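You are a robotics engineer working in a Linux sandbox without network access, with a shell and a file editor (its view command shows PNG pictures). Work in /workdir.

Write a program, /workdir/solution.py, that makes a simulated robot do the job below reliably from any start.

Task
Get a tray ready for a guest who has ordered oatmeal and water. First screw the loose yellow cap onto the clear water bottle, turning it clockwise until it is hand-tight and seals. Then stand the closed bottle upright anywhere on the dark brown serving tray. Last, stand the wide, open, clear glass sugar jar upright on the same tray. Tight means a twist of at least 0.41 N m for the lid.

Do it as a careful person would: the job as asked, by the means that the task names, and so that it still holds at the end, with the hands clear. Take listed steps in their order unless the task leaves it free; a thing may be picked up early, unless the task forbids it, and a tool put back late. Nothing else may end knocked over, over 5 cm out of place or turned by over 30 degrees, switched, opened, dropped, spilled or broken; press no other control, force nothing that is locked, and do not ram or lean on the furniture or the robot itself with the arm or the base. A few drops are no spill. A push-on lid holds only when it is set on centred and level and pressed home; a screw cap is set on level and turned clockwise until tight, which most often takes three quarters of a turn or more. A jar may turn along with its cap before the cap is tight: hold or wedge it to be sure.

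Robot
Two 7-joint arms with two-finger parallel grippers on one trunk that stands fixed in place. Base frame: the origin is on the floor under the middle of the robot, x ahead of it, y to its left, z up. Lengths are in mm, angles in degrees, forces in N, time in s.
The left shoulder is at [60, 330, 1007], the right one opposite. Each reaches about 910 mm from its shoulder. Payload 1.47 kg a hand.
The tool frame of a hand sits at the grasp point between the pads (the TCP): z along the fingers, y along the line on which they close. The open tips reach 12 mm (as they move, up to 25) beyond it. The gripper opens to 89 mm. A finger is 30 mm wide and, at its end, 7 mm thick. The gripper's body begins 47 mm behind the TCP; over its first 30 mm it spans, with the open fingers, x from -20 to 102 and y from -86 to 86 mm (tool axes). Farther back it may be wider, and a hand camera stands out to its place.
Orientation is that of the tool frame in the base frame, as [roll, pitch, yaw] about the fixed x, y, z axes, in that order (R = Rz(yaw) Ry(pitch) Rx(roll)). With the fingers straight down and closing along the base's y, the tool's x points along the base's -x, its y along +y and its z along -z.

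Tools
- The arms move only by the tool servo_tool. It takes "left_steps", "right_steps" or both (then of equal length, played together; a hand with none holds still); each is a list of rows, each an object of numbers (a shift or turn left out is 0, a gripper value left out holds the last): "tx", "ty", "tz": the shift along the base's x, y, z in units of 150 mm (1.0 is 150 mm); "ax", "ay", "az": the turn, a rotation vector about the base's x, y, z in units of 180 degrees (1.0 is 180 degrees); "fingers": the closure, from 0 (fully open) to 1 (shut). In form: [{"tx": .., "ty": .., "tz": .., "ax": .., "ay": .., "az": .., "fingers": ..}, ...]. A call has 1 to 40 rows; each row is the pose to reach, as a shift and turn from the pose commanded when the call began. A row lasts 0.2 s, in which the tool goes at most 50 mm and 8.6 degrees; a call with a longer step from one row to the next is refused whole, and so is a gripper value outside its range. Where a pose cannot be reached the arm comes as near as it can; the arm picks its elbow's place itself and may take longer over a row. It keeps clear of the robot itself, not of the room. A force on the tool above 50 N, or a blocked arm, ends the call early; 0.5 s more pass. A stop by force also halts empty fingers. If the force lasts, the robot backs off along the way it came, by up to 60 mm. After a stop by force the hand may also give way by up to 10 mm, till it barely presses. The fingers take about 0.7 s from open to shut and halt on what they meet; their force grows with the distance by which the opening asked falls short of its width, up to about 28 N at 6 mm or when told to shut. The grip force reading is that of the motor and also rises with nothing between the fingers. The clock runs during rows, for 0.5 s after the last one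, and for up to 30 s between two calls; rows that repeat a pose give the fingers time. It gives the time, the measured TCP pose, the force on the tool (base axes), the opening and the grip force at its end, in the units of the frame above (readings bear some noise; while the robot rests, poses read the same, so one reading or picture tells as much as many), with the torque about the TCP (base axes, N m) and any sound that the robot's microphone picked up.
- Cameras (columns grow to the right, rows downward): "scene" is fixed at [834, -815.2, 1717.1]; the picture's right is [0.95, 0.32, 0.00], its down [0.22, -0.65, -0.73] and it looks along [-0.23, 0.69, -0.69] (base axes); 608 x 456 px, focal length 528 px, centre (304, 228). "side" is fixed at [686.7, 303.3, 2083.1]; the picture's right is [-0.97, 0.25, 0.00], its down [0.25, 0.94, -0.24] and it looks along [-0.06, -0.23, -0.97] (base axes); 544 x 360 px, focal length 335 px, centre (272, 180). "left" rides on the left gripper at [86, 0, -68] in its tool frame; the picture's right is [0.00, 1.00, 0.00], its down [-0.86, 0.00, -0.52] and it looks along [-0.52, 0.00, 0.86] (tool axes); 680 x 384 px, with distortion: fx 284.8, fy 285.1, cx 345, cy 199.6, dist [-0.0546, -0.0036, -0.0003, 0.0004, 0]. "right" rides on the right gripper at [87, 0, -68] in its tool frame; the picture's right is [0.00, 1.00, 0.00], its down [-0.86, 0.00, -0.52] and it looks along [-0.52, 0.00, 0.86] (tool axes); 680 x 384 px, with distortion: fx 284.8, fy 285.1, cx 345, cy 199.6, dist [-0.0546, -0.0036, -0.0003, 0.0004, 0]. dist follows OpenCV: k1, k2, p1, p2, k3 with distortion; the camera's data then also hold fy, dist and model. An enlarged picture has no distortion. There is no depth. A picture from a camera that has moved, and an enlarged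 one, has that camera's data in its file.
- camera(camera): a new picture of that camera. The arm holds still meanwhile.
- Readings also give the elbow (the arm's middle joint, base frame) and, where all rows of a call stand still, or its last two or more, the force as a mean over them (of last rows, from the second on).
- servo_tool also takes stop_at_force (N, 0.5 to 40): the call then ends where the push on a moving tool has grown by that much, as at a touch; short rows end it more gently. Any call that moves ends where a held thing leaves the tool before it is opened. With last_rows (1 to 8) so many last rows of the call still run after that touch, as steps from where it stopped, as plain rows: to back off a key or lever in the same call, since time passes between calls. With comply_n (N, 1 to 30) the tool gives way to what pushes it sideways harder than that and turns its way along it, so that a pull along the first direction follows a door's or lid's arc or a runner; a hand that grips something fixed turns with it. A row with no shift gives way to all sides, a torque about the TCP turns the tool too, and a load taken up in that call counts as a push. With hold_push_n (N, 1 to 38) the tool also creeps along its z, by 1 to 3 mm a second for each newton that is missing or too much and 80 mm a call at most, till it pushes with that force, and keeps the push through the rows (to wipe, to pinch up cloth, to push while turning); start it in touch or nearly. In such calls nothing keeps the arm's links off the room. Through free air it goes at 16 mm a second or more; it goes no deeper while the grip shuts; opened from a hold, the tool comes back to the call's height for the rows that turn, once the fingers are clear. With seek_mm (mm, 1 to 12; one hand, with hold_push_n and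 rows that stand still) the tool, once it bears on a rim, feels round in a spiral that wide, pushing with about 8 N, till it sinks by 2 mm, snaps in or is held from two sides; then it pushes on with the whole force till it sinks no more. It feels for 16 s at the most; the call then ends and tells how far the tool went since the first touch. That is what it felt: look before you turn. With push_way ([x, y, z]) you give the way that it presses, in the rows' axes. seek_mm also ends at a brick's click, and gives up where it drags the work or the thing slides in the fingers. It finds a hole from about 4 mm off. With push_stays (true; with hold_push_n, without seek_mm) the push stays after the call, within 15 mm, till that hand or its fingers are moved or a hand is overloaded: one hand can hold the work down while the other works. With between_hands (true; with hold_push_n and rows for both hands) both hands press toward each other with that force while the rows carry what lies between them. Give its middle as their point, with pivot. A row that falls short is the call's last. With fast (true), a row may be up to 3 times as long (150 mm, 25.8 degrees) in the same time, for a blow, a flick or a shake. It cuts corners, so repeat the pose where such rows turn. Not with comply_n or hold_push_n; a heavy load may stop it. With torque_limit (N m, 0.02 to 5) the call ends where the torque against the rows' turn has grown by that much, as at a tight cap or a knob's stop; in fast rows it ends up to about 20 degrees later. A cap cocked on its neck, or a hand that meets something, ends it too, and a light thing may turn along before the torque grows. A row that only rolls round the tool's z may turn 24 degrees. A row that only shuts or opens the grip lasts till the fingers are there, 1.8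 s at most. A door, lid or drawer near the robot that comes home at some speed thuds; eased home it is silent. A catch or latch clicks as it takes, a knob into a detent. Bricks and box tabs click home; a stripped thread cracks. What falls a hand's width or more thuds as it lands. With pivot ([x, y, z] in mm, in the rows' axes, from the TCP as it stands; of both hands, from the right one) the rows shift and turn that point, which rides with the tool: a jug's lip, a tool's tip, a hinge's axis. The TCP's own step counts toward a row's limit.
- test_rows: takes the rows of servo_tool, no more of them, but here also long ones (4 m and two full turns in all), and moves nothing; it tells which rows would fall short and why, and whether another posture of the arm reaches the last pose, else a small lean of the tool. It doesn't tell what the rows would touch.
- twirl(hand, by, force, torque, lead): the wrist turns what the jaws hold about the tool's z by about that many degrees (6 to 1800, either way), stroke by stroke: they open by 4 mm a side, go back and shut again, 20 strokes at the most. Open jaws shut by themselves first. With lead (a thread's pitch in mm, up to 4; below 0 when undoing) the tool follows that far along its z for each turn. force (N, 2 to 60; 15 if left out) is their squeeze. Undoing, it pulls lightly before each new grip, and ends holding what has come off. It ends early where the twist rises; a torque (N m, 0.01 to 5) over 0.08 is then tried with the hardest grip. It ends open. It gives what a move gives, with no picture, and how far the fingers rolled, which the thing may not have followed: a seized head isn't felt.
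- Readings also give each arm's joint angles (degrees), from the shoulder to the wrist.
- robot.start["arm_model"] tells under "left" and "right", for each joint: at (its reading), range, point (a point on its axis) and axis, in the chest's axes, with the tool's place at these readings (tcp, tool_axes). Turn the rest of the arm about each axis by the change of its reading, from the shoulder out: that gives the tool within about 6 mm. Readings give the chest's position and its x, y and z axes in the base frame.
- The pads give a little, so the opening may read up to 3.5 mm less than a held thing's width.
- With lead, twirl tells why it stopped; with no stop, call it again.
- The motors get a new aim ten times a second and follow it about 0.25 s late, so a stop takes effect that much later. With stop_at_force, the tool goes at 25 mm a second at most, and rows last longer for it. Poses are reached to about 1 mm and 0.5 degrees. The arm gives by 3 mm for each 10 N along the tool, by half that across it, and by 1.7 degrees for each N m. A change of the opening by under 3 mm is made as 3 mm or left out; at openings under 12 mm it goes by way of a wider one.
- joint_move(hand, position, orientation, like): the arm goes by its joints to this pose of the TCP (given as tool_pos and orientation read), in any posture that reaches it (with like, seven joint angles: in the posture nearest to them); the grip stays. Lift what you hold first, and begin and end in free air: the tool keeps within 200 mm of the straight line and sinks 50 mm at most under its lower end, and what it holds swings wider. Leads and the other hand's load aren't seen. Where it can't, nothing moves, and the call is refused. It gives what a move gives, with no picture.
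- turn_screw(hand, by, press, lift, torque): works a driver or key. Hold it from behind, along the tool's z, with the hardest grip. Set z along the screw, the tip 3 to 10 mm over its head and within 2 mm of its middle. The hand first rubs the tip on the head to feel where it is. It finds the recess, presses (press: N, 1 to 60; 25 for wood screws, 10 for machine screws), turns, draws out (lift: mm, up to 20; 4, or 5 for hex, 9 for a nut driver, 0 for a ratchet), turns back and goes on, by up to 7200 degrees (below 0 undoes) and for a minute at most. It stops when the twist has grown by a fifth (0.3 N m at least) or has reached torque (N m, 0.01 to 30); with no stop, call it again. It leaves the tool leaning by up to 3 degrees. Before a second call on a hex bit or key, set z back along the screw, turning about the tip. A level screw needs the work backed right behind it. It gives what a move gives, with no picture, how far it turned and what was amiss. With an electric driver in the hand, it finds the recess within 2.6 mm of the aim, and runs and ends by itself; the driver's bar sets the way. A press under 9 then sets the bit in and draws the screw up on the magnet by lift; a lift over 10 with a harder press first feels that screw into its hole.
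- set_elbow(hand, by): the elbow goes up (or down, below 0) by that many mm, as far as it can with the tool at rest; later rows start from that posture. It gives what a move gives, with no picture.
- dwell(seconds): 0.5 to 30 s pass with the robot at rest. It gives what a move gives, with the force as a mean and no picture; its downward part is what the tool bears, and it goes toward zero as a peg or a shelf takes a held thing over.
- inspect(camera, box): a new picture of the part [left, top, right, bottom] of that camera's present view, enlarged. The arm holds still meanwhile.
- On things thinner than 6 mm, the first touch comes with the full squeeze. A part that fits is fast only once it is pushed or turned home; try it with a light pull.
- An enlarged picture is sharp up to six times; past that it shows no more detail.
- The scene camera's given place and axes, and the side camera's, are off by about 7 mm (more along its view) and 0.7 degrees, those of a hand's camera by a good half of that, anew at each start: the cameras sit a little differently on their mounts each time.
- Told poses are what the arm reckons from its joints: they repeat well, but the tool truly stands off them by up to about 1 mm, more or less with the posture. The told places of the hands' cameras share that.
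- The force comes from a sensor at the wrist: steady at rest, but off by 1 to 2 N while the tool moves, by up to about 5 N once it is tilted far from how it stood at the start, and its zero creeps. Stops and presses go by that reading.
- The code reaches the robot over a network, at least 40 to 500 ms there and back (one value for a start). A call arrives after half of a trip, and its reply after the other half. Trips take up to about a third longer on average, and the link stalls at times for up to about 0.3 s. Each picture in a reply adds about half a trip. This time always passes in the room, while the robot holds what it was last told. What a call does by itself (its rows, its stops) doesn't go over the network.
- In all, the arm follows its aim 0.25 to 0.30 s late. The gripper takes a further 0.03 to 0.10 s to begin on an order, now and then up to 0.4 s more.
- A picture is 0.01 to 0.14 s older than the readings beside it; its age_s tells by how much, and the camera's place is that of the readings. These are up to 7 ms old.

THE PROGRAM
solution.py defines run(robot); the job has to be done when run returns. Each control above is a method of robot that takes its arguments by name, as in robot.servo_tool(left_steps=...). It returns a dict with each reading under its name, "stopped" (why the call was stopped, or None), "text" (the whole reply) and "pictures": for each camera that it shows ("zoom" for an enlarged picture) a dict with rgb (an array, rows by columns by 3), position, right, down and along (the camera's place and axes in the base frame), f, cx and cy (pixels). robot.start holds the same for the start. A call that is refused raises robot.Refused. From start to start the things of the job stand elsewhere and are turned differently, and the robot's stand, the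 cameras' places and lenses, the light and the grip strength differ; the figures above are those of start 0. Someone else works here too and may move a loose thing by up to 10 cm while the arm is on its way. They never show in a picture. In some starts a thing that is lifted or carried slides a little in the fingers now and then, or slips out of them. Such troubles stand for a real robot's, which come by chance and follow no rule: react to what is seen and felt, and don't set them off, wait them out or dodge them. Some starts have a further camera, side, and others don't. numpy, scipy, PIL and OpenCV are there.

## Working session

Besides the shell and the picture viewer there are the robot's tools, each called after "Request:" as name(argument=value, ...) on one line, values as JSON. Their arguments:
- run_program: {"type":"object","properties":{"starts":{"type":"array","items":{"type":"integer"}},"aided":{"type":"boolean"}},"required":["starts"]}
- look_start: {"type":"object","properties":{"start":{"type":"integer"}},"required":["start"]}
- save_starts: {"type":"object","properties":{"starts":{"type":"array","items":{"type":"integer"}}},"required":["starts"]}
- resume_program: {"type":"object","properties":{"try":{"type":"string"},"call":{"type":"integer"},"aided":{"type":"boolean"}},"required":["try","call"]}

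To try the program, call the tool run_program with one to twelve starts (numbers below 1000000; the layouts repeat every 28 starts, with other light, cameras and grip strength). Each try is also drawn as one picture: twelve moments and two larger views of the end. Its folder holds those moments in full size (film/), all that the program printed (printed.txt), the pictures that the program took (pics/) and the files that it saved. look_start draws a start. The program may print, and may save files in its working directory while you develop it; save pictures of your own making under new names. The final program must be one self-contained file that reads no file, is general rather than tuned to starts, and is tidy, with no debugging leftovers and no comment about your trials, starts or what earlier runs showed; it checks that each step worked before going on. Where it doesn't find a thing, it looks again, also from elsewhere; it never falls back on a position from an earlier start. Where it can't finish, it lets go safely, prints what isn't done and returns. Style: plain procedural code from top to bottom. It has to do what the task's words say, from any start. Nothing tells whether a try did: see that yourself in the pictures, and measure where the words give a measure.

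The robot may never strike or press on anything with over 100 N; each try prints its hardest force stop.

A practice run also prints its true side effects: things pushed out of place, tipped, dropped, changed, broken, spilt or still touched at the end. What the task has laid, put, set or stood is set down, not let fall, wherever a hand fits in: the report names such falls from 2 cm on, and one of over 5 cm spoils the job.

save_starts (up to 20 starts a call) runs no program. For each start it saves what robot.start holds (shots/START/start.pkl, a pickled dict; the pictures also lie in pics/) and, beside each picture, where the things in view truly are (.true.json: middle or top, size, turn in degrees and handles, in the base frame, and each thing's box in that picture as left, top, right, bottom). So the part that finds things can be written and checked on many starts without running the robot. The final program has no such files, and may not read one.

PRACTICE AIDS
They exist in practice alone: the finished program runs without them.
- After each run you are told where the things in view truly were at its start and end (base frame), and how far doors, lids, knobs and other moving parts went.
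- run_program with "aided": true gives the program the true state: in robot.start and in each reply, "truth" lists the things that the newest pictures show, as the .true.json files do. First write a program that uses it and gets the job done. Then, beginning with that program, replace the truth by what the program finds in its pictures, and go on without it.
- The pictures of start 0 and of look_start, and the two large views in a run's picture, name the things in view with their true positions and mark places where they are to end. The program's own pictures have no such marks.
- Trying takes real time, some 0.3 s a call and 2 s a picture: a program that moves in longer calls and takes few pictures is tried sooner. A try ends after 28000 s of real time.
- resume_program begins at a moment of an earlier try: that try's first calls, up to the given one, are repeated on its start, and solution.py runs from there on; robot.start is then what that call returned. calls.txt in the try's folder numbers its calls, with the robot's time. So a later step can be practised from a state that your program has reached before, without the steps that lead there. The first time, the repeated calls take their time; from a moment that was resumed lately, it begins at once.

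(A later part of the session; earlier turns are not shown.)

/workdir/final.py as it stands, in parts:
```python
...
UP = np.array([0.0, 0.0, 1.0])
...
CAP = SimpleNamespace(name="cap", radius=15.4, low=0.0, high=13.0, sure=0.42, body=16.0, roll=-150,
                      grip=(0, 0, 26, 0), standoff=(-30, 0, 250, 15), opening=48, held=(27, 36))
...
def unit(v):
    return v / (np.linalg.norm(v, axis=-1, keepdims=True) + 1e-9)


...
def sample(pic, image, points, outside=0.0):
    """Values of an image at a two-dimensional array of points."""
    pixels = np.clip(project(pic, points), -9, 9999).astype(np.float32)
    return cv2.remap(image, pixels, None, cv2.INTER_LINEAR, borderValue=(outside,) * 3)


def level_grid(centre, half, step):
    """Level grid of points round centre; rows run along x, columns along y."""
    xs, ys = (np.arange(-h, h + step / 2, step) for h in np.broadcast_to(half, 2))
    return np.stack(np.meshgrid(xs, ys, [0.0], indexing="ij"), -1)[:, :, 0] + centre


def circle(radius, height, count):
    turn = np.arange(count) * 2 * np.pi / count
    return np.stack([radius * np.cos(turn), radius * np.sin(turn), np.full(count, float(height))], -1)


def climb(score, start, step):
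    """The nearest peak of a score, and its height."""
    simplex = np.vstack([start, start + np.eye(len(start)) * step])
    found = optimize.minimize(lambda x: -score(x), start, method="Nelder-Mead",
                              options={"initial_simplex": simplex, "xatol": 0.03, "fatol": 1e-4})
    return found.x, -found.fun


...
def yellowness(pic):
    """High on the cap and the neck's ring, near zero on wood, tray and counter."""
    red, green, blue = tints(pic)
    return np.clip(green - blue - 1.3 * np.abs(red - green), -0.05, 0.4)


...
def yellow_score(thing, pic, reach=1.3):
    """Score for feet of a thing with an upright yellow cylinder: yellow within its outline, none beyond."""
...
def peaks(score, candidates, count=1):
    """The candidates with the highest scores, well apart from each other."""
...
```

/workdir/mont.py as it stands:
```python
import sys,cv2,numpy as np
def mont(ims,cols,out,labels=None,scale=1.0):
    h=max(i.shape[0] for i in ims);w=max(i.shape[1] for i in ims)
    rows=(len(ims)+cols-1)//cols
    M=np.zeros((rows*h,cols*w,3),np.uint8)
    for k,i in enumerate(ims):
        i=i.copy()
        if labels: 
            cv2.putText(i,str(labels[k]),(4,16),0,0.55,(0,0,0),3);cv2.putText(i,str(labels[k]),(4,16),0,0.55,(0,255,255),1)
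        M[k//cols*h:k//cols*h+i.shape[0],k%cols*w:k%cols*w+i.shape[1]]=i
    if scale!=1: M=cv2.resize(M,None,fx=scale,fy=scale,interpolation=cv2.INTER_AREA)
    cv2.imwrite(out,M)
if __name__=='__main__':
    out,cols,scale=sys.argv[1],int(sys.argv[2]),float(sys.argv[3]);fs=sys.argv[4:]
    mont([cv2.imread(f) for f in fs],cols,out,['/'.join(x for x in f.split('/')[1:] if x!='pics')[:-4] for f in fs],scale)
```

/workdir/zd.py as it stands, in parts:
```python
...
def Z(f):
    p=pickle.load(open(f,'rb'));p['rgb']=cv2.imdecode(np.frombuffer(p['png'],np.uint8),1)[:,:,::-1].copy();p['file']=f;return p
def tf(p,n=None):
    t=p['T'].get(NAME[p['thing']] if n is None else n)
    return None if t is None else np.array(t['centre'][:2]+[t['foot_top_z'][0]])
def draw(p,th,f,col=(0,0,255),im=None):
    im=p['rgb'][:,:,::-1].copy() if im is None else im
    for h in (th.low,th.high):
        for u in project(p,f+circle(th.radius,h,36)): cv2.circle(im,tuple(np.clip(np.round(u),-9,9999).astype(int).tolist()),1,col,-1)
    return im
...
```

```bash
cd /workdir && cat zd.py dev.py; ls runs/025_start264/pics | sed -n 40,140p | tr '\n' ' '; grep -h "SEE seat_cap right cap" runs/02[25]*/log.txt runs/019*/log.txt| sed 's/  */ /g'
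```

```text
import pickle,glob,sys,numpy as np,cv2
from mont import mont
exec(open('final.py').read())
np.set_printoptions(precision=1,suppress=True,linewidth=200)
NAME = {"cap": "lid", "open bottle": "water bottle", "closed bottle": "water bottle", "jar": "brown sugar jar"}
TH={t.name:t for t in (CAP,BOTTLE,CLOSED,JAR)}
def Z(f):
    p=pickle.load(open(f,'rb'));p['rgb']=cv2.imdecode(np.frombuffer(p['png'],np.uint8),1)[:,:,::-1].copy();p['file']=f;return p
def tf(p,n=None):
    t=p['T'].get(NAME[p['thing']] if n is None else n)
    return None if t is None else np.array(t['centre'][:2]+[t['foot_top_z'][0]])
def draw(p,th,f,col=(0,0,255),im=None):
    im=p['rgb'][:,:,::-1].copy() if im is None else im
    for h in (th.low,th.high):
        for u in project(p,f+circle(th.radius,h,36)): cv2.circle(im,tuple(np.clip(np.round(u),-9,9999).astype(int).tolist()),1,col,-1)
    return im
def lab(p): return p['file'].split('start')[1][:-4]


# ================= dev logging (not in final)
import pickle, sys, traceback
np.set_printoptions(precision=1, suppress=True, linewidth=200)
_D = SimpleNamespace(n=0, T={}, log=None, pic=None, q=0, last={})
_NAME = {"cap": "lid", "open bottle": "water bottle", "closed bottle": "water bottle", "jar": "brown sugar jar"}
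def _log(*a):
    if _D.log is None: _D.log = open("log.txt", "w")
    print(*a, file=_D.log, flush=True)
def _foot(n):
    t = _D.T.get(n)
    return None if t is None else np.array(t["centre"][:2] + [t["foot_top_z"][0]])
_act = act
def act(job, control, **a):
    _D.n += 1
    try:
        r = getattr(job.robot, control)(**a)
    except job.robot.Refused as e:
        _log(_D.n, "REFUSED", control, e); raise
    job.now.update(r)
    for t in r.get("truth") or []:
        if t["name"] not in ("lid", "water bottle", "brown sugar jar", "serving tray"): continue
        _D.T[t["name"]] = t
        v = np.r_[_foot(t["name"]), t["tilt"]]
        if t["name"] not in _D.last or np.abs(v - _D.last[t["name"]]).max() > 2.5:
            _D.last[t["name"]] = v
            _log("      TRUE", t["name"], v, "yaw", t["yaw"])
    if control not in ("camera", "inspect"):
        h = a.get("hand") or ("left" if "left_steps" in a else "right")
        who = "/".join(f.name for f in traceback.extract_stack()[-4:-1] if f.name != "run")
        n = job.now
        _log(_D.n, "t%.0f" % n["clock"], who, h[0].upper(), np.array(n[h + "_tool_pos"]), "F", np.array(n[h + "_force"]), "Mz", n[h + "_moment"][2], "w", n[h + "_width"], n[h + "_finger_force"],
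             "q", np.round(n[h + "_joint angles"]).astype(int), [l.replace("the force on the tool changed by as much as was asked","TOUCH").split("; the commanded")[0] for l in r["text"].split("\n") if l and not l.startswith(("left_", "right_", "chest", "clock", "truth", "head pan")) and "joints allow" not in l] or "")
    return r["stopped"]
_look = look
def look(job, hand, box=None):
    p = _look(job, hand, box)
    _D.pic = {k: v for k, v in p.items() if k != "rgb"}
    _D.pic.update(T=dict(_D.T), hand=hand, tool=pose(job, hand), top=job.top, png=cv2.imencode(".png", p["rgb"][:, :, ::-1])[1].tobytes())
    if box is None: pickle.dump(_D.pic, open("w%03d.pkl" % _D.n, "wb"))
    return p
_score_of = score_of
def score_of(*a):
    f = _score_of(*a)
    def g(x):
        r = f(x); _D.q = (np.array(x), r[0])
        return r
    return g
_examine = examine
def examine(job, hand, pic, thing, foot, *a, **k):
    n = _D.n
    r = _examine(job, hand, pic, thing, foot, *a, **k)
    who = traceback.extract_stack()[-2].name
    if _D.n > n:
        t = _foot(_NAME[thing.name])
        pickle.dump(dict(_D.pic, thing=thing.name, foot=foot, who=who), open("z%03d.pkl" % _D.n, "wb"))
        _log(_D.n, "   SEE", who, hand, thing.name, "NONE" if r is None else "ok", "q %.2f" % _D.q[1], _D.q[0], "exp", _D.q[0][:3] - foot, "err", None if t is None else _D.q[0][:3] - t)
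    else:
        _log("   SEE", who, thing.name, "out of view")
    return r
_survey = survey
def survey(job):
    _survey(job)
    _log("SURVEY top %.1f lane %.1f" % (job.top, job.lane), "edge", job.edge, "tray", job.tray, job.mount)
_sag = sag
def sag(job, hand, thing, foot):
    r = _sag(job, hand, thing, foot)
    t = _foot(_NAME[thing.name])
    if r > 4 or (t is not None and foot[2] - t[2] > 4): _log("   SAG", thing.name, r, None if t is None else round(foot[2] - t[2]))
    return r
_find_tray = find_tray
def find_tray(job):
    _find_tray(job)
    _log("TRAY", job.tray, "q %.2f" % tray_score(dict(_D.pic, rgb=job.now["pictures"]["left"]["rgb"]), 2)(job.tray)[0])
_run = run
def run(robot):
    try:
        _run(robot)
    except Exception:
        _log(traceback.format_exc()); print(traceback.format_exc()[-200:])
031_zoom.png 033_left.json 033_left.png 034_zoom.json 034_zoom.png 041_left.json 041_left.png 044_left.json 044_left.png 047_left.json 047_left.png 053_left.json 053_left.png 054_zoom.json 054_zoom.png 060_right.json 060_right.png 061_zoom.json 061_zoom.png 063_right.json 063_right.png 064_zoom.json 064_zoom.png 067_right.json 067_right.png 068_zoom.json 068_zoom.png 072_right.json 072_right.png 073_zoom.json 073_zoom.png 075_right.json 075_right.png 076_zoom.json 076_zoom.png 079_right.json 079_right.png 080_zoom.json 080_zoom.png 096_left.json 096_left.png 097_zoom.json 097_zoom.png 100_left.json 100_left.png 101_zoom.json 101_zoom.png 104_left.json 104_left.png 105_zoom.json 105_zoom.png 107_left.json 107_left.png 108_zoom.json 108_zoom.png 116_right.json 116_right.png 117_zoom.json 117_zoom.png 118_zoom.json 118_zoom.png 163_right.json 163_right.png 164_zoom.json 164_zoom.png 166_right.json 166_right.png 167_zoom.json 167_zoom.png 168_zoom.json 168_zoom.png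 169_zoom.json 169_zoom.png 171_right.json 171_right.png 172_zoom.json 172_zoom.png 173_zoom.json 173_zoom.png 174_zoom.json 174_zoom.png 177_right.json 177_right.png 178_zoom.json 178_zoom.png 179_zoom.json 179_zoom.png 180_zoom.json 180_zoom.png 182_right.json 182_right.png 183_zoom.json 183_zoom.png 184_zoom.json 184_zoom.png 185_zoom.json 185_zoom.png 187_right.json 187_right.png 188_zoom.json 188_zoom.png 98 SEE seat_cap right cap ok q 0.72 [ 565.7 -36.2 1088.7] exp [ 1.1 -0.4 -5.7] err [ 0.7 -0.2 -4.3]
109 SEE seat_cap right cap ok q 0.70 [ 560.8 -24.9 1090.6] exp [ 3.2 0.1 -3.9] err [ 0.8 0.1 -2.4]
113 SEE seat_cap right cap ok q 0.68 [ 540.4 9.9 1089.4] exp [ 4.8 0.1 -5.3] err [ 3.4 -0.1 -4.6]
135 SEE seat_cap right cap ok q 0.69 [ 596.3 -201.5 1110.3] exp [ 1.8 -0.1 1.6] err [-1.7 0.5 -1.7]
78 SEE seat_cap right cap ok q 0.71 [ 587.1 -84.2 1098.1] exp [-0.7 -0.6 -3.9] err [ 0.1 -0.2 -1.9]
96 SEE seat_cap right cap ok q 0.65 [ 548. -304.8 1105.3] exp [ 0.1 0.1 -3.9] err [ 1. 0.2 -2.7]
114 SEE seat_cap right cap ok q 0.69 [ 531.5 18.3 1098.6] exp [ 1.2 0.2 -2.4] err [-1.5 0.3 -1.4]
116 SEE seat_cap right cap ok q 0.71 [ 567.9 -30.7 1095.9] exp [ 5.2 -0.1 -6.4] err [ 2.9 0.3 -5.1]
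92 SEE seat_cap right cap ok q 0.69 [ 538.1 -302. 1101.3] exp [ 1.3 -0.7 4.4] err [-0.9 2. -0.7]
237 SEE seat_cap right cap ok q 0.69 [ 599.5 -100.2 1105.4] exp [ 1.6 0.3 -3.5] err [-0.5 0.8 -1.6]
117 SEE seat_cap right cap ok q 0.71 [ 568.5 -39.8 1092.5] exp [ 0.9 0.9 -3.8] err [-0.5 0.2 -1.5]
118 SEE seat_cap right cap ok q 0.72 [ 596.9 -90.7 1109.5] exp [3.3 0.2 0.7] err [-0.1 0.3 -3.5]
77 SEE seat_cap right cap ok q 0.66 [ 554. -46.6 1105.4] exp [ 0. -0. -4.5] err [-1. 0.4 -1.6]
124 SEE seat_cap right cap ok q 0.68 [ 630.5 -182.7 1101. ] exp [ 5.3 -2.6 -6.4] err [ 2.5 -0.7 -4. ]
117 SEE seat_cap right cap ok q 0.70 [ 561.4 -5.4 1096.8] exp [ 2.7 0.7 -0.8] err [ 0.4 1.6 -3.2]
96 SEE seat_cap right cap ok q 0.70 [ 547.4 1. 1085.2] exp [ 5.9 0.2 -7.6] err [ 3.4 -0. -5.8]
139 SEE seat_cap right cap ok q 0.69 [ 598.9 -95.7 1103.5] exp [ 2.4 0.2 -5.7] err [ 1.9 0.3 -3.5]
79 SEE seat_cap right cap ok q 0.69 [ 596. -95.7 1089.9] exp [-0.3 0. -3.4] err [-1. 1.3 -1.1]
77 SEE seat_cap right cap ok q 0.72 [ 556.4 -20.4 1124.3] exp [-0. 0.4 13.4] err [-1.6 0.6 -0.7]
80 SEE seat_cap right cap ok q 0.72 [ 596.6 -95.2 1091.1] exp [ 2.5 -0.3 -1.7] err [ 0.6 -1.2 -2.9]
109 SEE seat_cap right cap ok q 0.70 [ 539.9 7.9 1098. ] exp [ 7.6 0.1 -6. ] err [ 1.9 -0.1 -5. ]
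113 SEE seat_cap right cap ok q 0.69 [ 539.5 8.6 1098.2] exp [ 7.2 0.8 -5.8] err [ 1.5 -0.4 -4.8]
117 SEE seat_cap right cap ok q 0.69 [ 540.6 7.9 1097.6] exp [ 8.3 0.1 -6.4] err [ 2.6 -0.1 -5.4]
121 SEE seat_cap right cap ok q 0.70 [ 540.7 8.8 1097.8] exp [ 8.4 1. -6.2] err [ 2.7 -0.2 -4.2]
125 SEE seat_cap right cap ok q 0.69 [ 540.4 8.5 1097.8] exp [ 8.1 0.7 -6.1] err [ 2.4 -0.5 -5.2]
129 SEE seat_cap right cap ok q 0.70 [ 539.3 8.4 1099. ] exp [ 7. 0.6 -4.9] err [ 1.3 -0.6 -4. ]
133 SEE seat_cap right cap ok q 0.70 [ 540.2 8.1 1099.7] exp [ 7.9 0.3 -4.2] err [ 1.2 0.1 -3.3]
137 SEE seat_cap right cap ok q 0.69 [ 538.3 8.2 1100. ] exp [ 6. 0.4 -4. ] err [ 0.3 -0.8 -3. ]
180 SEE seat_cap right cap ok q 0.69 [ 599.8 -202.8 1122. ] exp [ 7.2 -1.2 5.4] err [ 0.8 0.2 -4. ]
75 SEE seat_cap right cap ok q 0.71 [ 539. 9.4 1091.2] exp [ 6.1 -0.5 -7.3] err [ 4. -0.6 -5.8]
108 SEE seat_cap right cap ok q 0.70 [ 578.7 -62.4 1099.8] exp [ 0.4 -1.3 -4.8] err [ 0.7 -0.4 -3.2]
89 SEE seat_cap right cap ok q 0.69 [ 536.1 -245. 1109. ] exp [ 1.2 -0.8 0.1] err [ 0.1 0. -2. ]
110 SEE seat_cap right cap ok q 0.71 [ 587.5 -72.4 1098.4] exp [ 4.1 0.5 -3.8] err [ 2.5 0.6 -4.6]
110 SEE seat_cap right cap ok q 0.71 [ 578.2 -60.7 1088.2] exp [ 1.8 -0.2 -5.1] err [ 0.2 0.3 -3.8]
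77 SEE seat_cap right cap ok q 0.70 [ 563.5 -38.9 1091.4] exp [ 2.2 0.7 -4.2] err [ 0.5 0.1 -3.6]
```

```bash
cd /workdir && cat > t10.py <<'E'
from zd import *
fs=[f for f in sorted(glob.glob('runs/02[25]*/z*.pkl')+glob.glob('runs/019*/z*.pkl'))]
ims=[]
for f in fs:
    p=pickle.load(open(f,'rb'))
    if p['who']=='seat_cap' and p['thing']=='cap':
        p=Z(f); t=tf(p); pos,ax=p['tool']
        print(f, 'true in tool', (t-pos)@ax, 'cam in tool', (p['position']-pos)@ax, 'tilt',p['T']['lid']['tilt'], p['T']['lid'].get('size'), p['rgb'].shape)
        if '264' in f or len(ims)<5:
            im=draw(p,CAP,t); ims.append(cv2.resize(im,(600,int(600*im.shape[0]/im.shape[1])))[:380])
h=min(i.shape[0] for i in ims)
ims=[i[:h] for i in ims][:6]
cv2.imwrite('v.png',np.vstack([np.hstack(ims[:3]),np.hstack(ims[3:6])]))
E
python3 t10.py
```

```text
runs/019_start10/z077.pkl true in tool [-1.4 -0.5 10.6] cam in tool [ 82.7   4.4 -70.2] tilt 0 [32.0, 32.0, 13.0] (385, 680, 3)
runs/019_start14/z080.pkl true in tool [-1.3  1.6 23.5] cam in tool [ 80.5   1.4 -66.4] tilt 1 [32.0, 32.0, 13.0] (385, 680, 3)
runs/019_start16/z109.pkl true in tool [-5.7 -0.2 25. ] cam in tool [ 83.5   2.6 -61.3] tilt 0 [32.0, 32.0, 13.0] (385, 680, 3)
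runs/019_start16/z113.pkl true in tool [-6.   0.4 24.9] cam in tool [ 83.2   2.8 -61.4] tilt 0 [32.0, 32.0, 13.0] (385, 680, 3)
runs/019_start16/z117.pkl true in tool [-5.9  0.2 25.3] cam in tool [ 83.    3.  -61.1] tilt 0 [32.0, 32.0, 13.0] (385, 680, 3)
runs/019_start16/z121.pkl true in tool [-5.7  0.4 25.6] cam in tool [ 82.9   2.9 -61.1] tilt 0 [32.0, 32.0, 13.0] (385, 680, 3)
runs/019_start16/z125.pkl true in tool [-5.8  0.5 25.1] cam in tool [ 83.2   3.  -61.1] tilt 0 [32.0, 32.0, 13.0] (385, 680, 3)
runs/019_start16/z129.pkl true in tool [-6.   0.3 24.9] cam in tool [ 83.2   2.7 -61.2] tilt 0 [32.0, 32.0, 13.0] (385, 680, 3)
runs/019_start16/z133.pkl true in tool [-5.7 -0.  25.1] cam in tool [ 83.2   2.8 -61.1] tilt 0 [32.0, 32.0, 13.0] (385, 680, 3)
runs/019_start16/z137.pkl true in tool [-6.2  0.4 25.1] cam in tool [ 83.1   2.6 -61.3] tilt 0 [32.0, 32.0, 13.0] (385, 680, 3)
runs/019_start17/z180.pkl true in tool [-6.9  0.4 15.3] cam in tool [ 84.8  -0.7 -68.6] tilt 0 [32.0, 32.0, 13.0] (385, 680, 3)
runs/019_start18/z075.pkl true in tool [-1.6  0.5 25.1] cam in tool [ 93.9  -0.1 -72.6] tilt 0 [32.0, 32.0, 13.0] (385, 680, 3)
runs/019_start20/z108.pkl true in tool [ 0.4 -0.2 25.7] cam in tool [ 88.3   0.6 -68.2] tilt 0 [32.0, 32.0, 13.0] (385, 680, 3)
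runs/019_start6/z089.pkl true in tool [-1.3 -0.1 22.3] cam in tool [ 85.7  -2.5 -65.7] tilt 0 [32.0, 32.0, 13.0] (385, 680, 3)
runs/019_start7/z110.pkl true in tool [-1.  -0.3 23.8] cam in tool [ 89.7  -1.  -68.6] tilt 0 [32.0, 32.0, 13.0] (385, 680, 3)
runs/019_start8/z110.pkl true in tool [-1.5 -0.5 25.6] cam in tool [ 89.4  -3.  -70.8] tilt 0 [32.0, 32.0, 13.0] (385, 680, 3)
runs/019_start9/z077.pkl true in tool [-2.  -0.1 25. ] cam in tool [ 90.1   0.8 -70.6] tilt 0 [32.0, 32.0, 13.0] (385, 680, 3)
runs/022_start11/z098.pkl true in tool [-0.6 -0.1 25.1] cam in tool [ 82.6   0.6 -67.2] tilt 0 [32.0, 32.0, 13.0] (385, 680, 3)
runs/022_start15/z109.pkl true in tool [-1.9 -0.  25.4] cam in tool [ 84.7   1.6 -70.3] tilt 0 [32.0, 32.0, 13.0] (385, 680, 3)
runs/022_start16/z113.pkl true in tool [-0.9  0.5 25. ] cam in tool [ 83.    3.1 -61.5] tilt 0 [32.0, 32.0, 13.0] (385, 680, 3)
runs/022_start17/z135.pkl true in tool [-3.7  0.2 20.9] cam in tool [ 84.8  -1.  -68.6] tilt 1 [32.0, 32.0, 13.0] (385, 680, 3)
runs/022_start21/z078.pkl true in tool [ 0.4 -0.  25.9] cam in tool [ 90.   -3.5 -65.9] tilt 0 [32.0, 32.0, 13.0] (385, 680, 3)
runs/022_start22/z096.pkl true in tool [ 0.4 -0.3 25.1] cam in tool [ 84.4  -0.4 -55.1] tilt 0 [32.0, 32.0, 13.0] (385, 680, 3)
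runs/022_start23/z114.pkl true in tool [-3.1  0.2 25.7] cam in tool [ 82.3   1.3 -64.8] tilt 0 [32.0, 32.0, 13.0] (385, 680, 3)
runs/022_start24/z116.pkl true in tool [-2.2 -0.2 25.5] cam in tool [ 83.8   3.3 -58.5] tilt 0 [32.0, 32.0, 13.0] (385, 680, 3)
runs/022_start26/z092.pkl true in tool [-3.4 -1.  18.7] cam in tool [ 90.3   5.5 -71.5] tilt 0 [32.0, 32.0, 13.0] (385, 680, 3)
runs/022_start27/z237.pkl true in tool [-1.9 -0.8 25.7] cam in tool [ 85.7  -4.8 -72.9] tilt 0 [32.0, 32.0, 13.0] (385, 680, 3)
runs/025_start1/z117.pkl true in tool [-1.6  0.2 25.8] cam in tool [ 81.5  -2.6 -62.8] tilt 0 [32.0, 32.0, 13.0] (385, 680, 3)
runs/025_start17/z118.pkl true in tool [-3.   0.5 19.9] cam in tool [ 84.8  -0.5 -68.8] tilt 0 [32.0, 32.0, 13.0] (385, 680, 3)
runs/025_start22/z077.pkl true in tool [-1.5  0.6 26.6] cam in tool [ 83.8   0.8 -55.2] tilt 0 [32.0, 32.0, 13.0] (385, 680, 3)
runs/025_start25/z124.pkl true in tool [-1.5 -0.5 26.1] cam in tool [ 83.4  -1.9 -67.7] tilt 0 [32.0, 32.0, 13.0] (385, 680, 3)
runs/025_start26/z117.pkl true in tool [-2.3 -1.2 21.3] cam in tool [ 90.3   5.4 -71.2] tilt 1 [32.0, 32.0, 13.0] (385, 680, 3)
runs/025_start264/z096.pkl true in tool [-2.5  0.1 26. ] cam in tool [ 90.6  -0.2 -64.6] tilt 0 [32.0, 32.0, 13.0] (385, 680, 3)
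runs/025_start27/z139.pkl true in tool [ 0.  -0.1 26.4] cam in tool [ 86.7  -4.7 -73.1] tilt 1 [32.0, 32.0, 13.0] (385, 680, 3)
runs/025_start5/z079.pkl true in tool [-0.8 -1.5 26.3] cam in tool [ 80.5  -2.3 -66.7] tilt 0 [32.0, 32.0, 13.0] (385, 680, 3)
```

View /workdir/v.png

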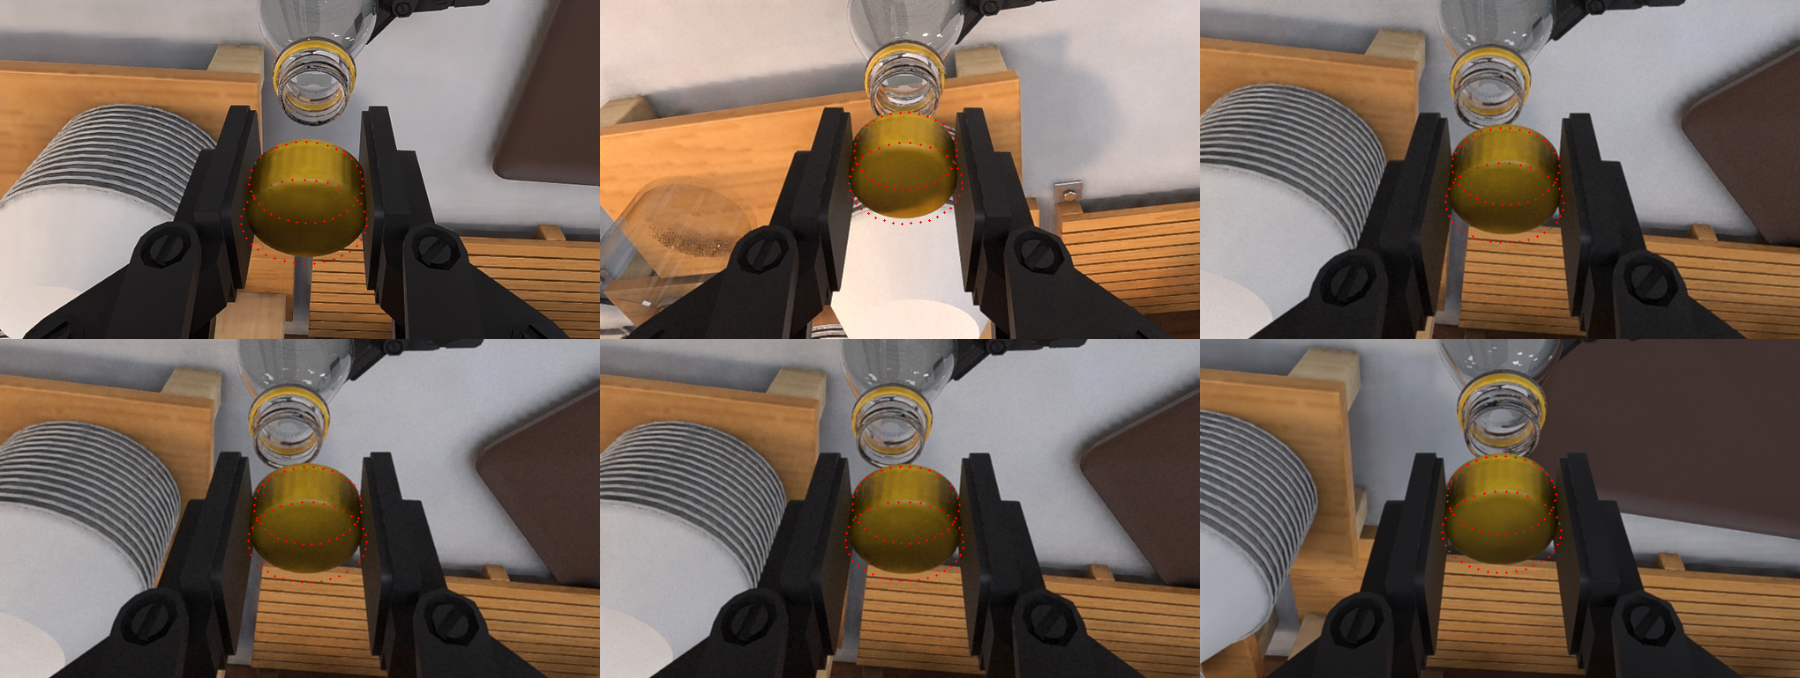

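```bash
cd /workdir; grep -h "screw_on/seat_cap R" runs/0[12]*/log.txt | sed 's/ q \[[^]]*\]//; s/  */ /g' | cut -c1-330 | tail -32
```

```text
91 t162 close_bottle/screw_on/seat_cap R [ 562.1 -279.5 1088.6] F [-4.4 -1.7 3.4] Mz -0.02 w 31.3 27.9 ['the right tool went since the first touch: [2.3, 1.1, -0.2]']
158 t253 close_bottle/screw_on/seat_cap R [ 542.1 -8.1 1087.2] F [-1.3 6. 4.6] Mz -0.02 w 31.7 28.4 ['the right tool went since the first touch: [-0.4, -2.2, 0.1]']
83 t158 close_bottle/screw_on/seat_cap R [ 588.9 -97.1 1089.7] F [-0.2 1.9 5.3] Mz 0.02 w 31.2 28.2 ['the right tool went since the first touch: [-1.8, -2.5, -0.1]']
173 t246 close_bottle/screw_on/seat_cap R [ 624.1 -178.2 1100.2] F [-0.5 0.1 0.9] Mz 0.02 w 31.3 27.9 ['the right tool went since the first touch: [1.2, 1.5, -6.4]', 'stopped in row 5 (right hand): it sank and bears again, or is held from two sides']
80 t143 close_bottle/screw_on/seat_cap R [ 555.1 -53.9 1107.4] F [-0.2 4.7 5.1] Mz 0.03 w 31.2 27.1 ['the right tool went since the first touch: [-1.0, -4.8, 0.3]']
164 t445 close_bottle/screw_on/seat_cap R [ 566.7 -31. 1103.9] F [-0.4 -1.1 4. ] Mz 0.01 w 31.5 27.6 ['the right tool went since the first touch: [-5.0, 3.0, 0.0]']
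171 t468 close_bottle/screw_on/seat_cap R [ 569.3 -40.2 1103.9] F [ 1.9 -0.4 5.6] Mz 0.02 w 31.5 27.8 ['the right tool went since the first touch: [-2.0, -5.0, 0.1]']
178 t491 close_bottle/screw_on/seat_cap R [ 569. -39.7 1103.9] F [ 1.7 -0.2 5.4] Mz -0.02 w 31.5 27.4 ['the right tool went since the first touch: [-2.5, -4.9, 0.0]']
185 t514 close_bottle/screw_on/seat_cap R [ 570. -39.4 1103.8] F [ 1.8 -0.3 5.2] Mz 0.0 w 31.5 27.0 ['the right tool went since the first touch: [-2.0, -5.0, 0.1]']
192 t538 close_bottle/screw_on/seat_cap R [ 569.5 -40.4 1104. ] F [ 1.9 -0.6 5.9] Mz 0.01 w 31.5 27.3 ['the right tool went since the first touch: [-2.1, -5.1, 0.1]']
199 t561 close_bottle/screw_on/seat_cap R [ 570.3 -38.8 1103.9] F [ 1.5 -0.8 5.2] Mz 0.01 w 31.5 27.7 ['the right tool went since the first touch: [-2.1, -5.0, 0.0]']
206 t584 close_bottle/screw_on/seat_cap R [ 569.7 -38. 1104. ] F [1.3 0.1 3.9] Mz -0.01 w 31.5 27.2 ['the right tool went since the first touch: [-3.0, -4.6, 0.0]']
213 t607 close_bottle/screw_on/seat_cap R [ 569. -39.6 1103.8] F [2.1 0.3 5.6] Mz 0.02 w 31.5 28.0 ['the right tool went since the first touch: [-2.5, -5.4, 0.1]']
80 t145 close_bottle/screw_on/seat_cap R [ 554.2 -19.3 1090.6] F [ 0.2 -1. 0.1] Mz -0.02 w 30.7 27.9 ['the right tool went since the first touch: [-3.3, 0.8, -6.5]', 'stopped in row 5 (right hand): it sank and bears again, or is held from two sides']
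83 t135 close_bottle/screw_on/seat_cap R [ 593. -94.8 1086. ] F [0.3 0.2 0. ] Mz -0.01 w 31.4 27.9 ['the right tool went since the first touch: [-0.9, -0.3, -6.6]', 'stopped in row 5 (right hand): it sank and bears again, or is held from two sides']
78 t162 close_bottle/screw_on/seat_cap R [ 528.9 12. 1094.5] F [ 0.6 -1.1 0.3] Mz -0.01 w 31.2 27.7 ['the right tool went since the first touch: [1.4, 0.9, -6.4]', 'stopped in row 5 (right hand): it sank and bears again, or is held from two sides']
92 t145 close_bottle/screw_on/seat_cap R [ 532.5 -241.5 1100.9] F [ 0.7 -1.2 0. ] Mz -0.03 w 31.3 28.2 ['the right tool went since the first touch: [-1.8, 1.5, -6.5]', 'stopped in row 5 (right hand): it sank and bears again, or is held from two sides']
80 t163 close_bottle/screw_on/seat_cap R [ 557.9 -37.7 1090.8] F [ 0.2 -0.5 0.4] Mz -0.01 w 31.6 27.7 ['the right tool went since the first touch: [-2.0, 1.8, -6.4]', 'stopped in row 5 (right hand): it sank and bears again, or is held from two sides']
101 t158 close_bottle/screw_on/seat_cap R [ 561.8 -32.6 1089.8] F [-0.2 -1. -0.2] Mz -0.01 w 31.2 27.6 ['the right tool went since the first touch: [-2.6, 1.3, -6.4]', 'stopped in row 5 (right hand): it sank and bears again, or is held from two sides']
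116 t164 close_bottle/screw_on/seat_cap R [ 532. 10.2 1090. ] F [ 0.5 -0.4 -0.1] Mz -0.01 w 31.2 28.0 ['the right tool went since the first touch: [0.4, 0.0, -6.2]', 'stopped in row 5 (right hand): it sank and bears again, or is held from two sides']
138 t220 close_bottle/screw_on/seat_cap R [ 588.6 -197.6 1099.7] F [ 0.2 -0.5 0.8] Mz -0.02 w 31.2 27.6 ['the right tool went since the first touch: [-2.1, 2.2, -6.6]', 'stopped in row 5 (right hand): it sank and bears again, or is held from two sides']
99 t193 close_bottle/screw_on/seat_cap R [ 548.1 -304.4 1104.1] F [-0.8 -0.8 0.7] Mz 0.0 w 31.2 27.3 ['the right tool went since the first touch: [-1.5, 1.5, -6.5]', 'stopped in row 5 (right hand): it sank and bears again, or is held from two sides']
117 t216 close_bottle/screw_on/seat_cap R [ 527.7 24. 1096.5] F [0.6 0.7 0.8] Mz -0.02 w 31.2 27.6 ['the right tool went since the first touch: [-1.9, -0.6, -6.5]', 'stopped in row 5 (right hand): it sank and bears again, or is held from two sides']
119 t184 close_bottle/screw_on/seat_cap R [ 557.6 -32.1 1097.8] F [1.3 0.9 1. ] Mz 0.0 w 31.3 27.4 ['the right tool went since the first touch: [0.9, -2.9, -6.3]', 'stopped in row 5 (right hand): it sank and bears again, or is held from two sides']
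95 t152 close_bottle/screw_on/seat_cap R [ 533.3 -299.1 1084.7] F [-0.4 -0.9 0. ] Mz -0.02 w 31.2 27.7 ['the right tool went since the first touch: [-1.7, 2.5, -6.6]', 'stopped in row 5 (right hand): it sank and bears again, or is held from two sides']
240 t430 close_bottle/screw_on/seat_cap R [ 595.2 -100.2 1104.3] F [ 0.3 0. -0.1] Mz 0.0 w 31.1 28.1 ['the right tool went since the first touch: [-2.6, -0.2, -6.5]', 'stopped in row 5 (right hand): it sank and bears again, or is held from two sides']
120 t189 close_bottle/screw_on/seat_cap R [ 564.6 -41.9 1090.9] F [ 0.7 -0.4 0.3] Mz -0.01 w 31.3 27.5 ['the right tool went since the first touch: [-3.7, 0.3, -6.3]', 'stopped in row 5 (right hand): it sank and bears again, or is held from two sides']
121 t193 close_bottle/screw_on/seat_cap R [ 587.4 -88.4 1099.7] F [ 0.1 -0.4 0.4] Mz -0.01 w 31.2 27.6 ['the right tool went since the first touch: [-1.8, 2.3, -6.5]', 'stopped in row 5 (right hand): it sank and bears again, or is held from two sides']
80 t145 close_bottle/screw_on/seat_cap R [ 552.8 -43.9 1105.4] F [-0.6 -1.3 0.7] Mz -0.02 w 31.2 28.0 ['the right tool went since the first touch: [-1.9, 2.6, -6.5]', 'stopped in row 5 (right hand): it sank and bears again, or is held from two sides']
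127 t187 close_bottle/screw_on/seat_cap R [ 622.6 -177.5 1103.3] F [-0.6 -0.5 1. ] Mz -0.01 w 31.6 28.3 ['the right tool went since the first touch: [2.3, 0.4, -6.3]', 'stopped in row 5 (right hand): it sank and bears again, or is held from two sides']
142 t251 close_bottle/screw_on/seat_cap R [ 598. -96.4 1104.9] F [ 0. -0.2 0.8] Mz 0.0 w 31.1 28.4 ['the right tool went since the first touch: [2.4, 0.0, -6.3]', 'stopped in row 5 (right hand): it sank and bears again, or is held from two sides']
82 t138 close_bottle/screw_on/seat_cap R [ 594. -93.4 1088.6] F [ 0. -0.2 0.7] Mz 0.0 w 31.2 28.3 ['the right tool went since the first touch: [-2.8, 0.9, -6.5]', 'stopped in row 5 (right hand): it sank and bears again, or is held from two sides']
```

```bash
cd /workdir && cat > t11.py <<'E'
from zd import *
import os
fs=[f for f in sorted(glob.glob('runs/02[25]*/z*.pkl')+glob.glob('runs/01[6-9]*/z*.pkl'))]
P=[]
for f in fs:
    p=pickle.load(open(f,'rb'))
    if p['who']=='seat_cap' and p['thing']=='cap' and 'lid' in p['T']: P.append(Z(f))
print(len(P))
def fit(p,th,loose=14):
    score=yellow_score(th,p); foot=p['foot']
    found = peaks(score, [level_grid(foot + UP * up, 14, 1) for up in range(-loose, loose + 1, 2)])[0]
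    return climb(lambda x: score(x)[0], found, 0.7)
for r,lo,hi in [(15.4,0,13),(15.4,0,12),(15.4,0,11),(15.4,0,10),(15.0,0,13),(15.0,0,12),(15.0,0,11),(15.2,0,11),(15.7,0,10),(15.7,0,9),(16,0,8)]:
    th=SimpleNamespace(**{**vars(CAP),'radius':r,'low':lo,'high':hi})
    E=[];Q=[]
    for p in P:
        f,q=fit(p,th); E.append((f-tf(p))@p['tool'][1]); Q.append(q)
    E=np.array(E); print(r,lo,hi,'q %.3f'%np.mean(Q),'mean',E.mean(0).round(2),'sd',np.round(E.std(0),2).tolist(),'min',E.min(0),'max',E.max(0))
E
python3 t11.py
```

```text
44
15.4 0 13 q 0.701 mean [-1.   0.2  1.3] sd [1.41, 0.62, 4.49] min [-4.  -1.1 -8.2] max [1.8 1.5 5.8]
15.4 0 12 q 0.703 mean [-0.1  0.2 -0.2] sd [1.58, 0.61, 4.7] min [ -4.1  -1.1 -10.2] max [4.4 1.6 4.9]
15.4 0 11 q 0.705 mean [ 1.1  0.2 -2. ] sd [1.41, 0.62, 4.72] min [ -2.2  -1.  -12. ] max [4.9 1.7 2.9]
15.4 0 10 q 0.706 mean [ 2.1  0.1 -3.6] sd [1.55, 0.59, 4.77] min [ -1.8  -1.1 -14.1] max [5.5 1.4 2.6]
15.0 0 13 q 0.700 mean [ 1.   0.2 -0.6] sd [1.38, 0.6, 4.58] min [ -2.2  -1.1 -10.1] max [3.8 1.5 5. ]
15.0 0 12 q 0.704 mean [ 1.9  0.2 -2.2] sd [1.52, 0.65, 4.75] min [ -1.2  -1.1 -12.2] max [6.9 1.7 3.3]
15.0 0 11 q 0.705 mean [ 2.9  0.2 -3.7] sd [1.7, 0.65, 5.01] min [ -1.5  -1.1 -14.2] max [7.5 1.8 2.7]
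15.2 0 11 q 0.705 mean [ 1.9  0.2 -2.8] sd [1.57, 0.61, 4.87] min [ -1.7  -1.  -13.4] max [6.2 1.6 3.7]
15.7 0 10 q 0.706 mean [ 0.7  0.1 -2.2] sd [1.55, 0.58, 4.77] min [ -3.4  -1.1 -12.5] max [3.9 1.3 4.1]
15.7 0 9 q 0.706 mean [ 1.7  0.1 -3.9] sd [1.42, 0.59, 4.6] min [ -1.8  -1.1 -13.6] max [4.  1.3 2. ]
16 0 8 q 0.703 mean [ 0.9  0.1 -3.7] sd [1.13, 0.6, 4.55] min [ -1.   -1.2 -13.5] max [4.1 1.4 0.5]
```

```bash
cd /workdir && cat > t11.py <<'E'
from zd import *
import os
fs=[f for f in sorted(glob.glob('runs/02[25]*/z*.pkl')+glob.glob('runs/019*/z*.pkl'))]
P=[];seen=set()
for f in fs:
    p=pickle.load(open(f,'rb'))
    if p['who']=='seat_cap' and p['thing']=='cap' and 'lid' in p['T'] and os.path.dirname(f) not in seen: P.append(Z(f)); seen.add(os.path.dirname(f))
print(len(P))
def ys(thing, pic, bevel, reach=1.3):
    image = yellowness(pic)
    spokes = circle(1.0, 0.0, 24)
    levels = np.tile(np.linspace(thing.low, thing.high, 5)[1:4], 2)[:, None]
    def score(feet):
        feet = np.reshape(feet, (-1, 1, 3))
        rays = feet + thing.radius * spokes + UP * (thing.low + thing.high) / 2 - pic["position"]
        far = (rays * spokes).sum(-1, keepdims=True) > 0
        sides = unit(np.cross(UP, feet - pic["position"])) * np.repeat([1, -1], 3)[:, None]
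        points = feet + np.hstack([(thing.radius-bevel*far) * spokes + UP * np.where(far, thing.high, thing.low),
                                   thing.radius * sides + UP * levels])
        outward = np.hstack([unit(np.cross(rays, np.cross(UP, spokes))), sides])
        inner, outer = (sample(pic, image, points + k * outward, np.nan) for k in (-reach, reach))
        step = np.nan_to_num(inner - outer)
        return (step / (np.abs(step) + 0.15)).mean(1)
    return score
def fit(p,th,bevel,fine,loose=14):
    score=ys(th,p,bevel); foot=p['foot']
    found = peaks(score, [level_grid(foot + UP * up, 14, 1) for up in range(-loose, loose + 1, 2)])[0]
    f,q=climb(lambda x: score(x)[0], found, 0.7)
    if fine:
        score=ys(th,p,bevel,fine); f,q=climb(lambda x: score(x)[0], f, 0.7)
    return f,q
from multiprocessing import Pool
def go(a):
    r,hi,b,fine=a
    th=SimpleNamespace(**{**vars(CAP),'radius':r,'high':hi})
    E=[];Q=[]
    for p in P:
        f,q=fit(p,th,b,fine); E.append((f-tf(p))@p['tool'][1]); Q.append(q)
    E=np.array(E); return ' '.join(map(str,(a,'q %.3f'%np.mean(Q),'mean',E.mean(0).round(2),'sd',np.round(E.std(0),2).tolist(),'min',E.min(0),'max',E.max(0))))
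A=[(r,13,b,fine) for fine in (0,0.6,0.35) for r,b in ((15.4,0),(15.4,1.5),(15.7,1.5),(15.7,2.2),(16,2),(16,2.8))]
with Pool(4) as pl:
    for s in pl.map(go,A): print(s)
E
time python3 t11.py
```

```text
28
(15.4, 13, 0, 0) q 0.697 mean [-0.7  0.2  3.1] sd [1.61, 0.61, 1.49] min [-4.  -1.1  0.7] max [1.8 1.5 5.8]
(15.4, 13, 1.5, 0) q 0.701 mean [1.2 0.2 0.1] sd [1.5, 0.61, 1.63] min [-2.2 -1.  -3.1] max [4.  1.6 3. ]
(15.7, 13, 1.5, 0) q 0.700 mean [-0.1  0.2  1.4] sd [1.54, 0.56, 1.56] min [-3.9 -0.9 -1.3] max [2.6 1.5 4.7]
(15.7, 13, 2.2, 0) q 0.700 mean [ 1.1  0.2 -0.2] sd [1.53, 0.49, 1.36] min [-2.  -0.7 -3.2] max [3.9 1.3 2.1]
(16, 13, 2, 0) q 0.700 mean [-0.7  0.2  1.6] sd [1.61, 0.48, 1.47] min [-3.8 -0.7 -1.5] max [2.2 1.2 4.2]
(16, 13, 2.8, 0) q 0.696 mean [ 0.4  0.1 -0. ] sd [1.28, 0.54, 1.15] min [-2.3 -0.7 -1.9] max [2.8 1.2 2.2]
(15.4, 13, 0, 0.6) q 0.649 mean [-1.5  0.2  4. ] sd [0.68, 0.48, 0.85] min [-3.1 -0.7  2.6] max [-0.4  1.4  6. ]
(15.4, 13, 1.5, 0.6) q 0.656 mean [0.8 0.1 0.8] sd [0.72, 0.48, 0.79] min [-0.6 -0.7 -0.7] max [2.4 1.3 2.3]
(15.7, 13, 1.5, 0.6) q 0.657 mean [-0.7  0.1  2.2] sd [0.72, 0.47, 0.8] min [-2.2 -0.7  0.8] max [0.8 1.3 3.8]
(15.7, 13, 2.2, 0.6) q 0.621 mean [-0.1  0.1  1.1] sd [0.8, 0.46, 0.9] min [-1.5 -0.7 -1.2] max [2.1 1.2 2.4]
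(16, 13, 2, 0.6) q 0.631 mean [-1.7  0.1  2.8] sd [0.67, 0.44, 0.71] min [-3.3 -0.6  1.6] max [-0.7  1.3  4.2]
(16, 13, 2.8, 0.6) q 0.595 mean [-0.9  0.3  1.5] sd [1.08, 0.55, 1.09] min [-2.3 -0.9 -1.1] max [1.9 1.4 3.1]
(15.4, 13, 0, 0.35) q 0.536 mean [-2.   0.2  4.5] sd [1.15, 0.6, 1.34] min [-3.4 -0.8  0.1] max [2.4 2.1 6.8]
(15.4, 13, 1.5, 0.35) q 0.576 mean [0.1 0.2 1.4] sd [0.63, 0.46, 0.75] min [-1.  -0.7  0.1] max [1.4 1.3 3.1]
(15.7, 13, 1.5, 0.35) q 0.578 mean [-1.3  0.1  2.8] sd [0.63, 0.46, 0.77] min [-2.4 -0.7  1.3] max [-0.1  1.3  4.6]
(15.7, 13, 2.2, 0.35) q 0.546 mean [-0.5  0.2  1.6] sd [0.79, 0.49, 0.84] min [-1.6 -0.7  0.1] max [1.9 1.3 3.5]
(16, 13, 2, 0.35) q 0.556 mean [-2.2  0.2  3.3] sd [0.63, 0.49, 0.77] min [-3.3 -0.8  1.9] max [-1.1  1.4  5.2]
(16, 13, 2.8, 0.35) q 0.507 mean [-1.   0.3  1.8] sd [1.12, 0.51, 1.09] min [-2.5 -0.7 -0.9] max [1.9 1.2 3.5]
real	0m32.701s
user	0m47.872s
sys	0m14.663s
```

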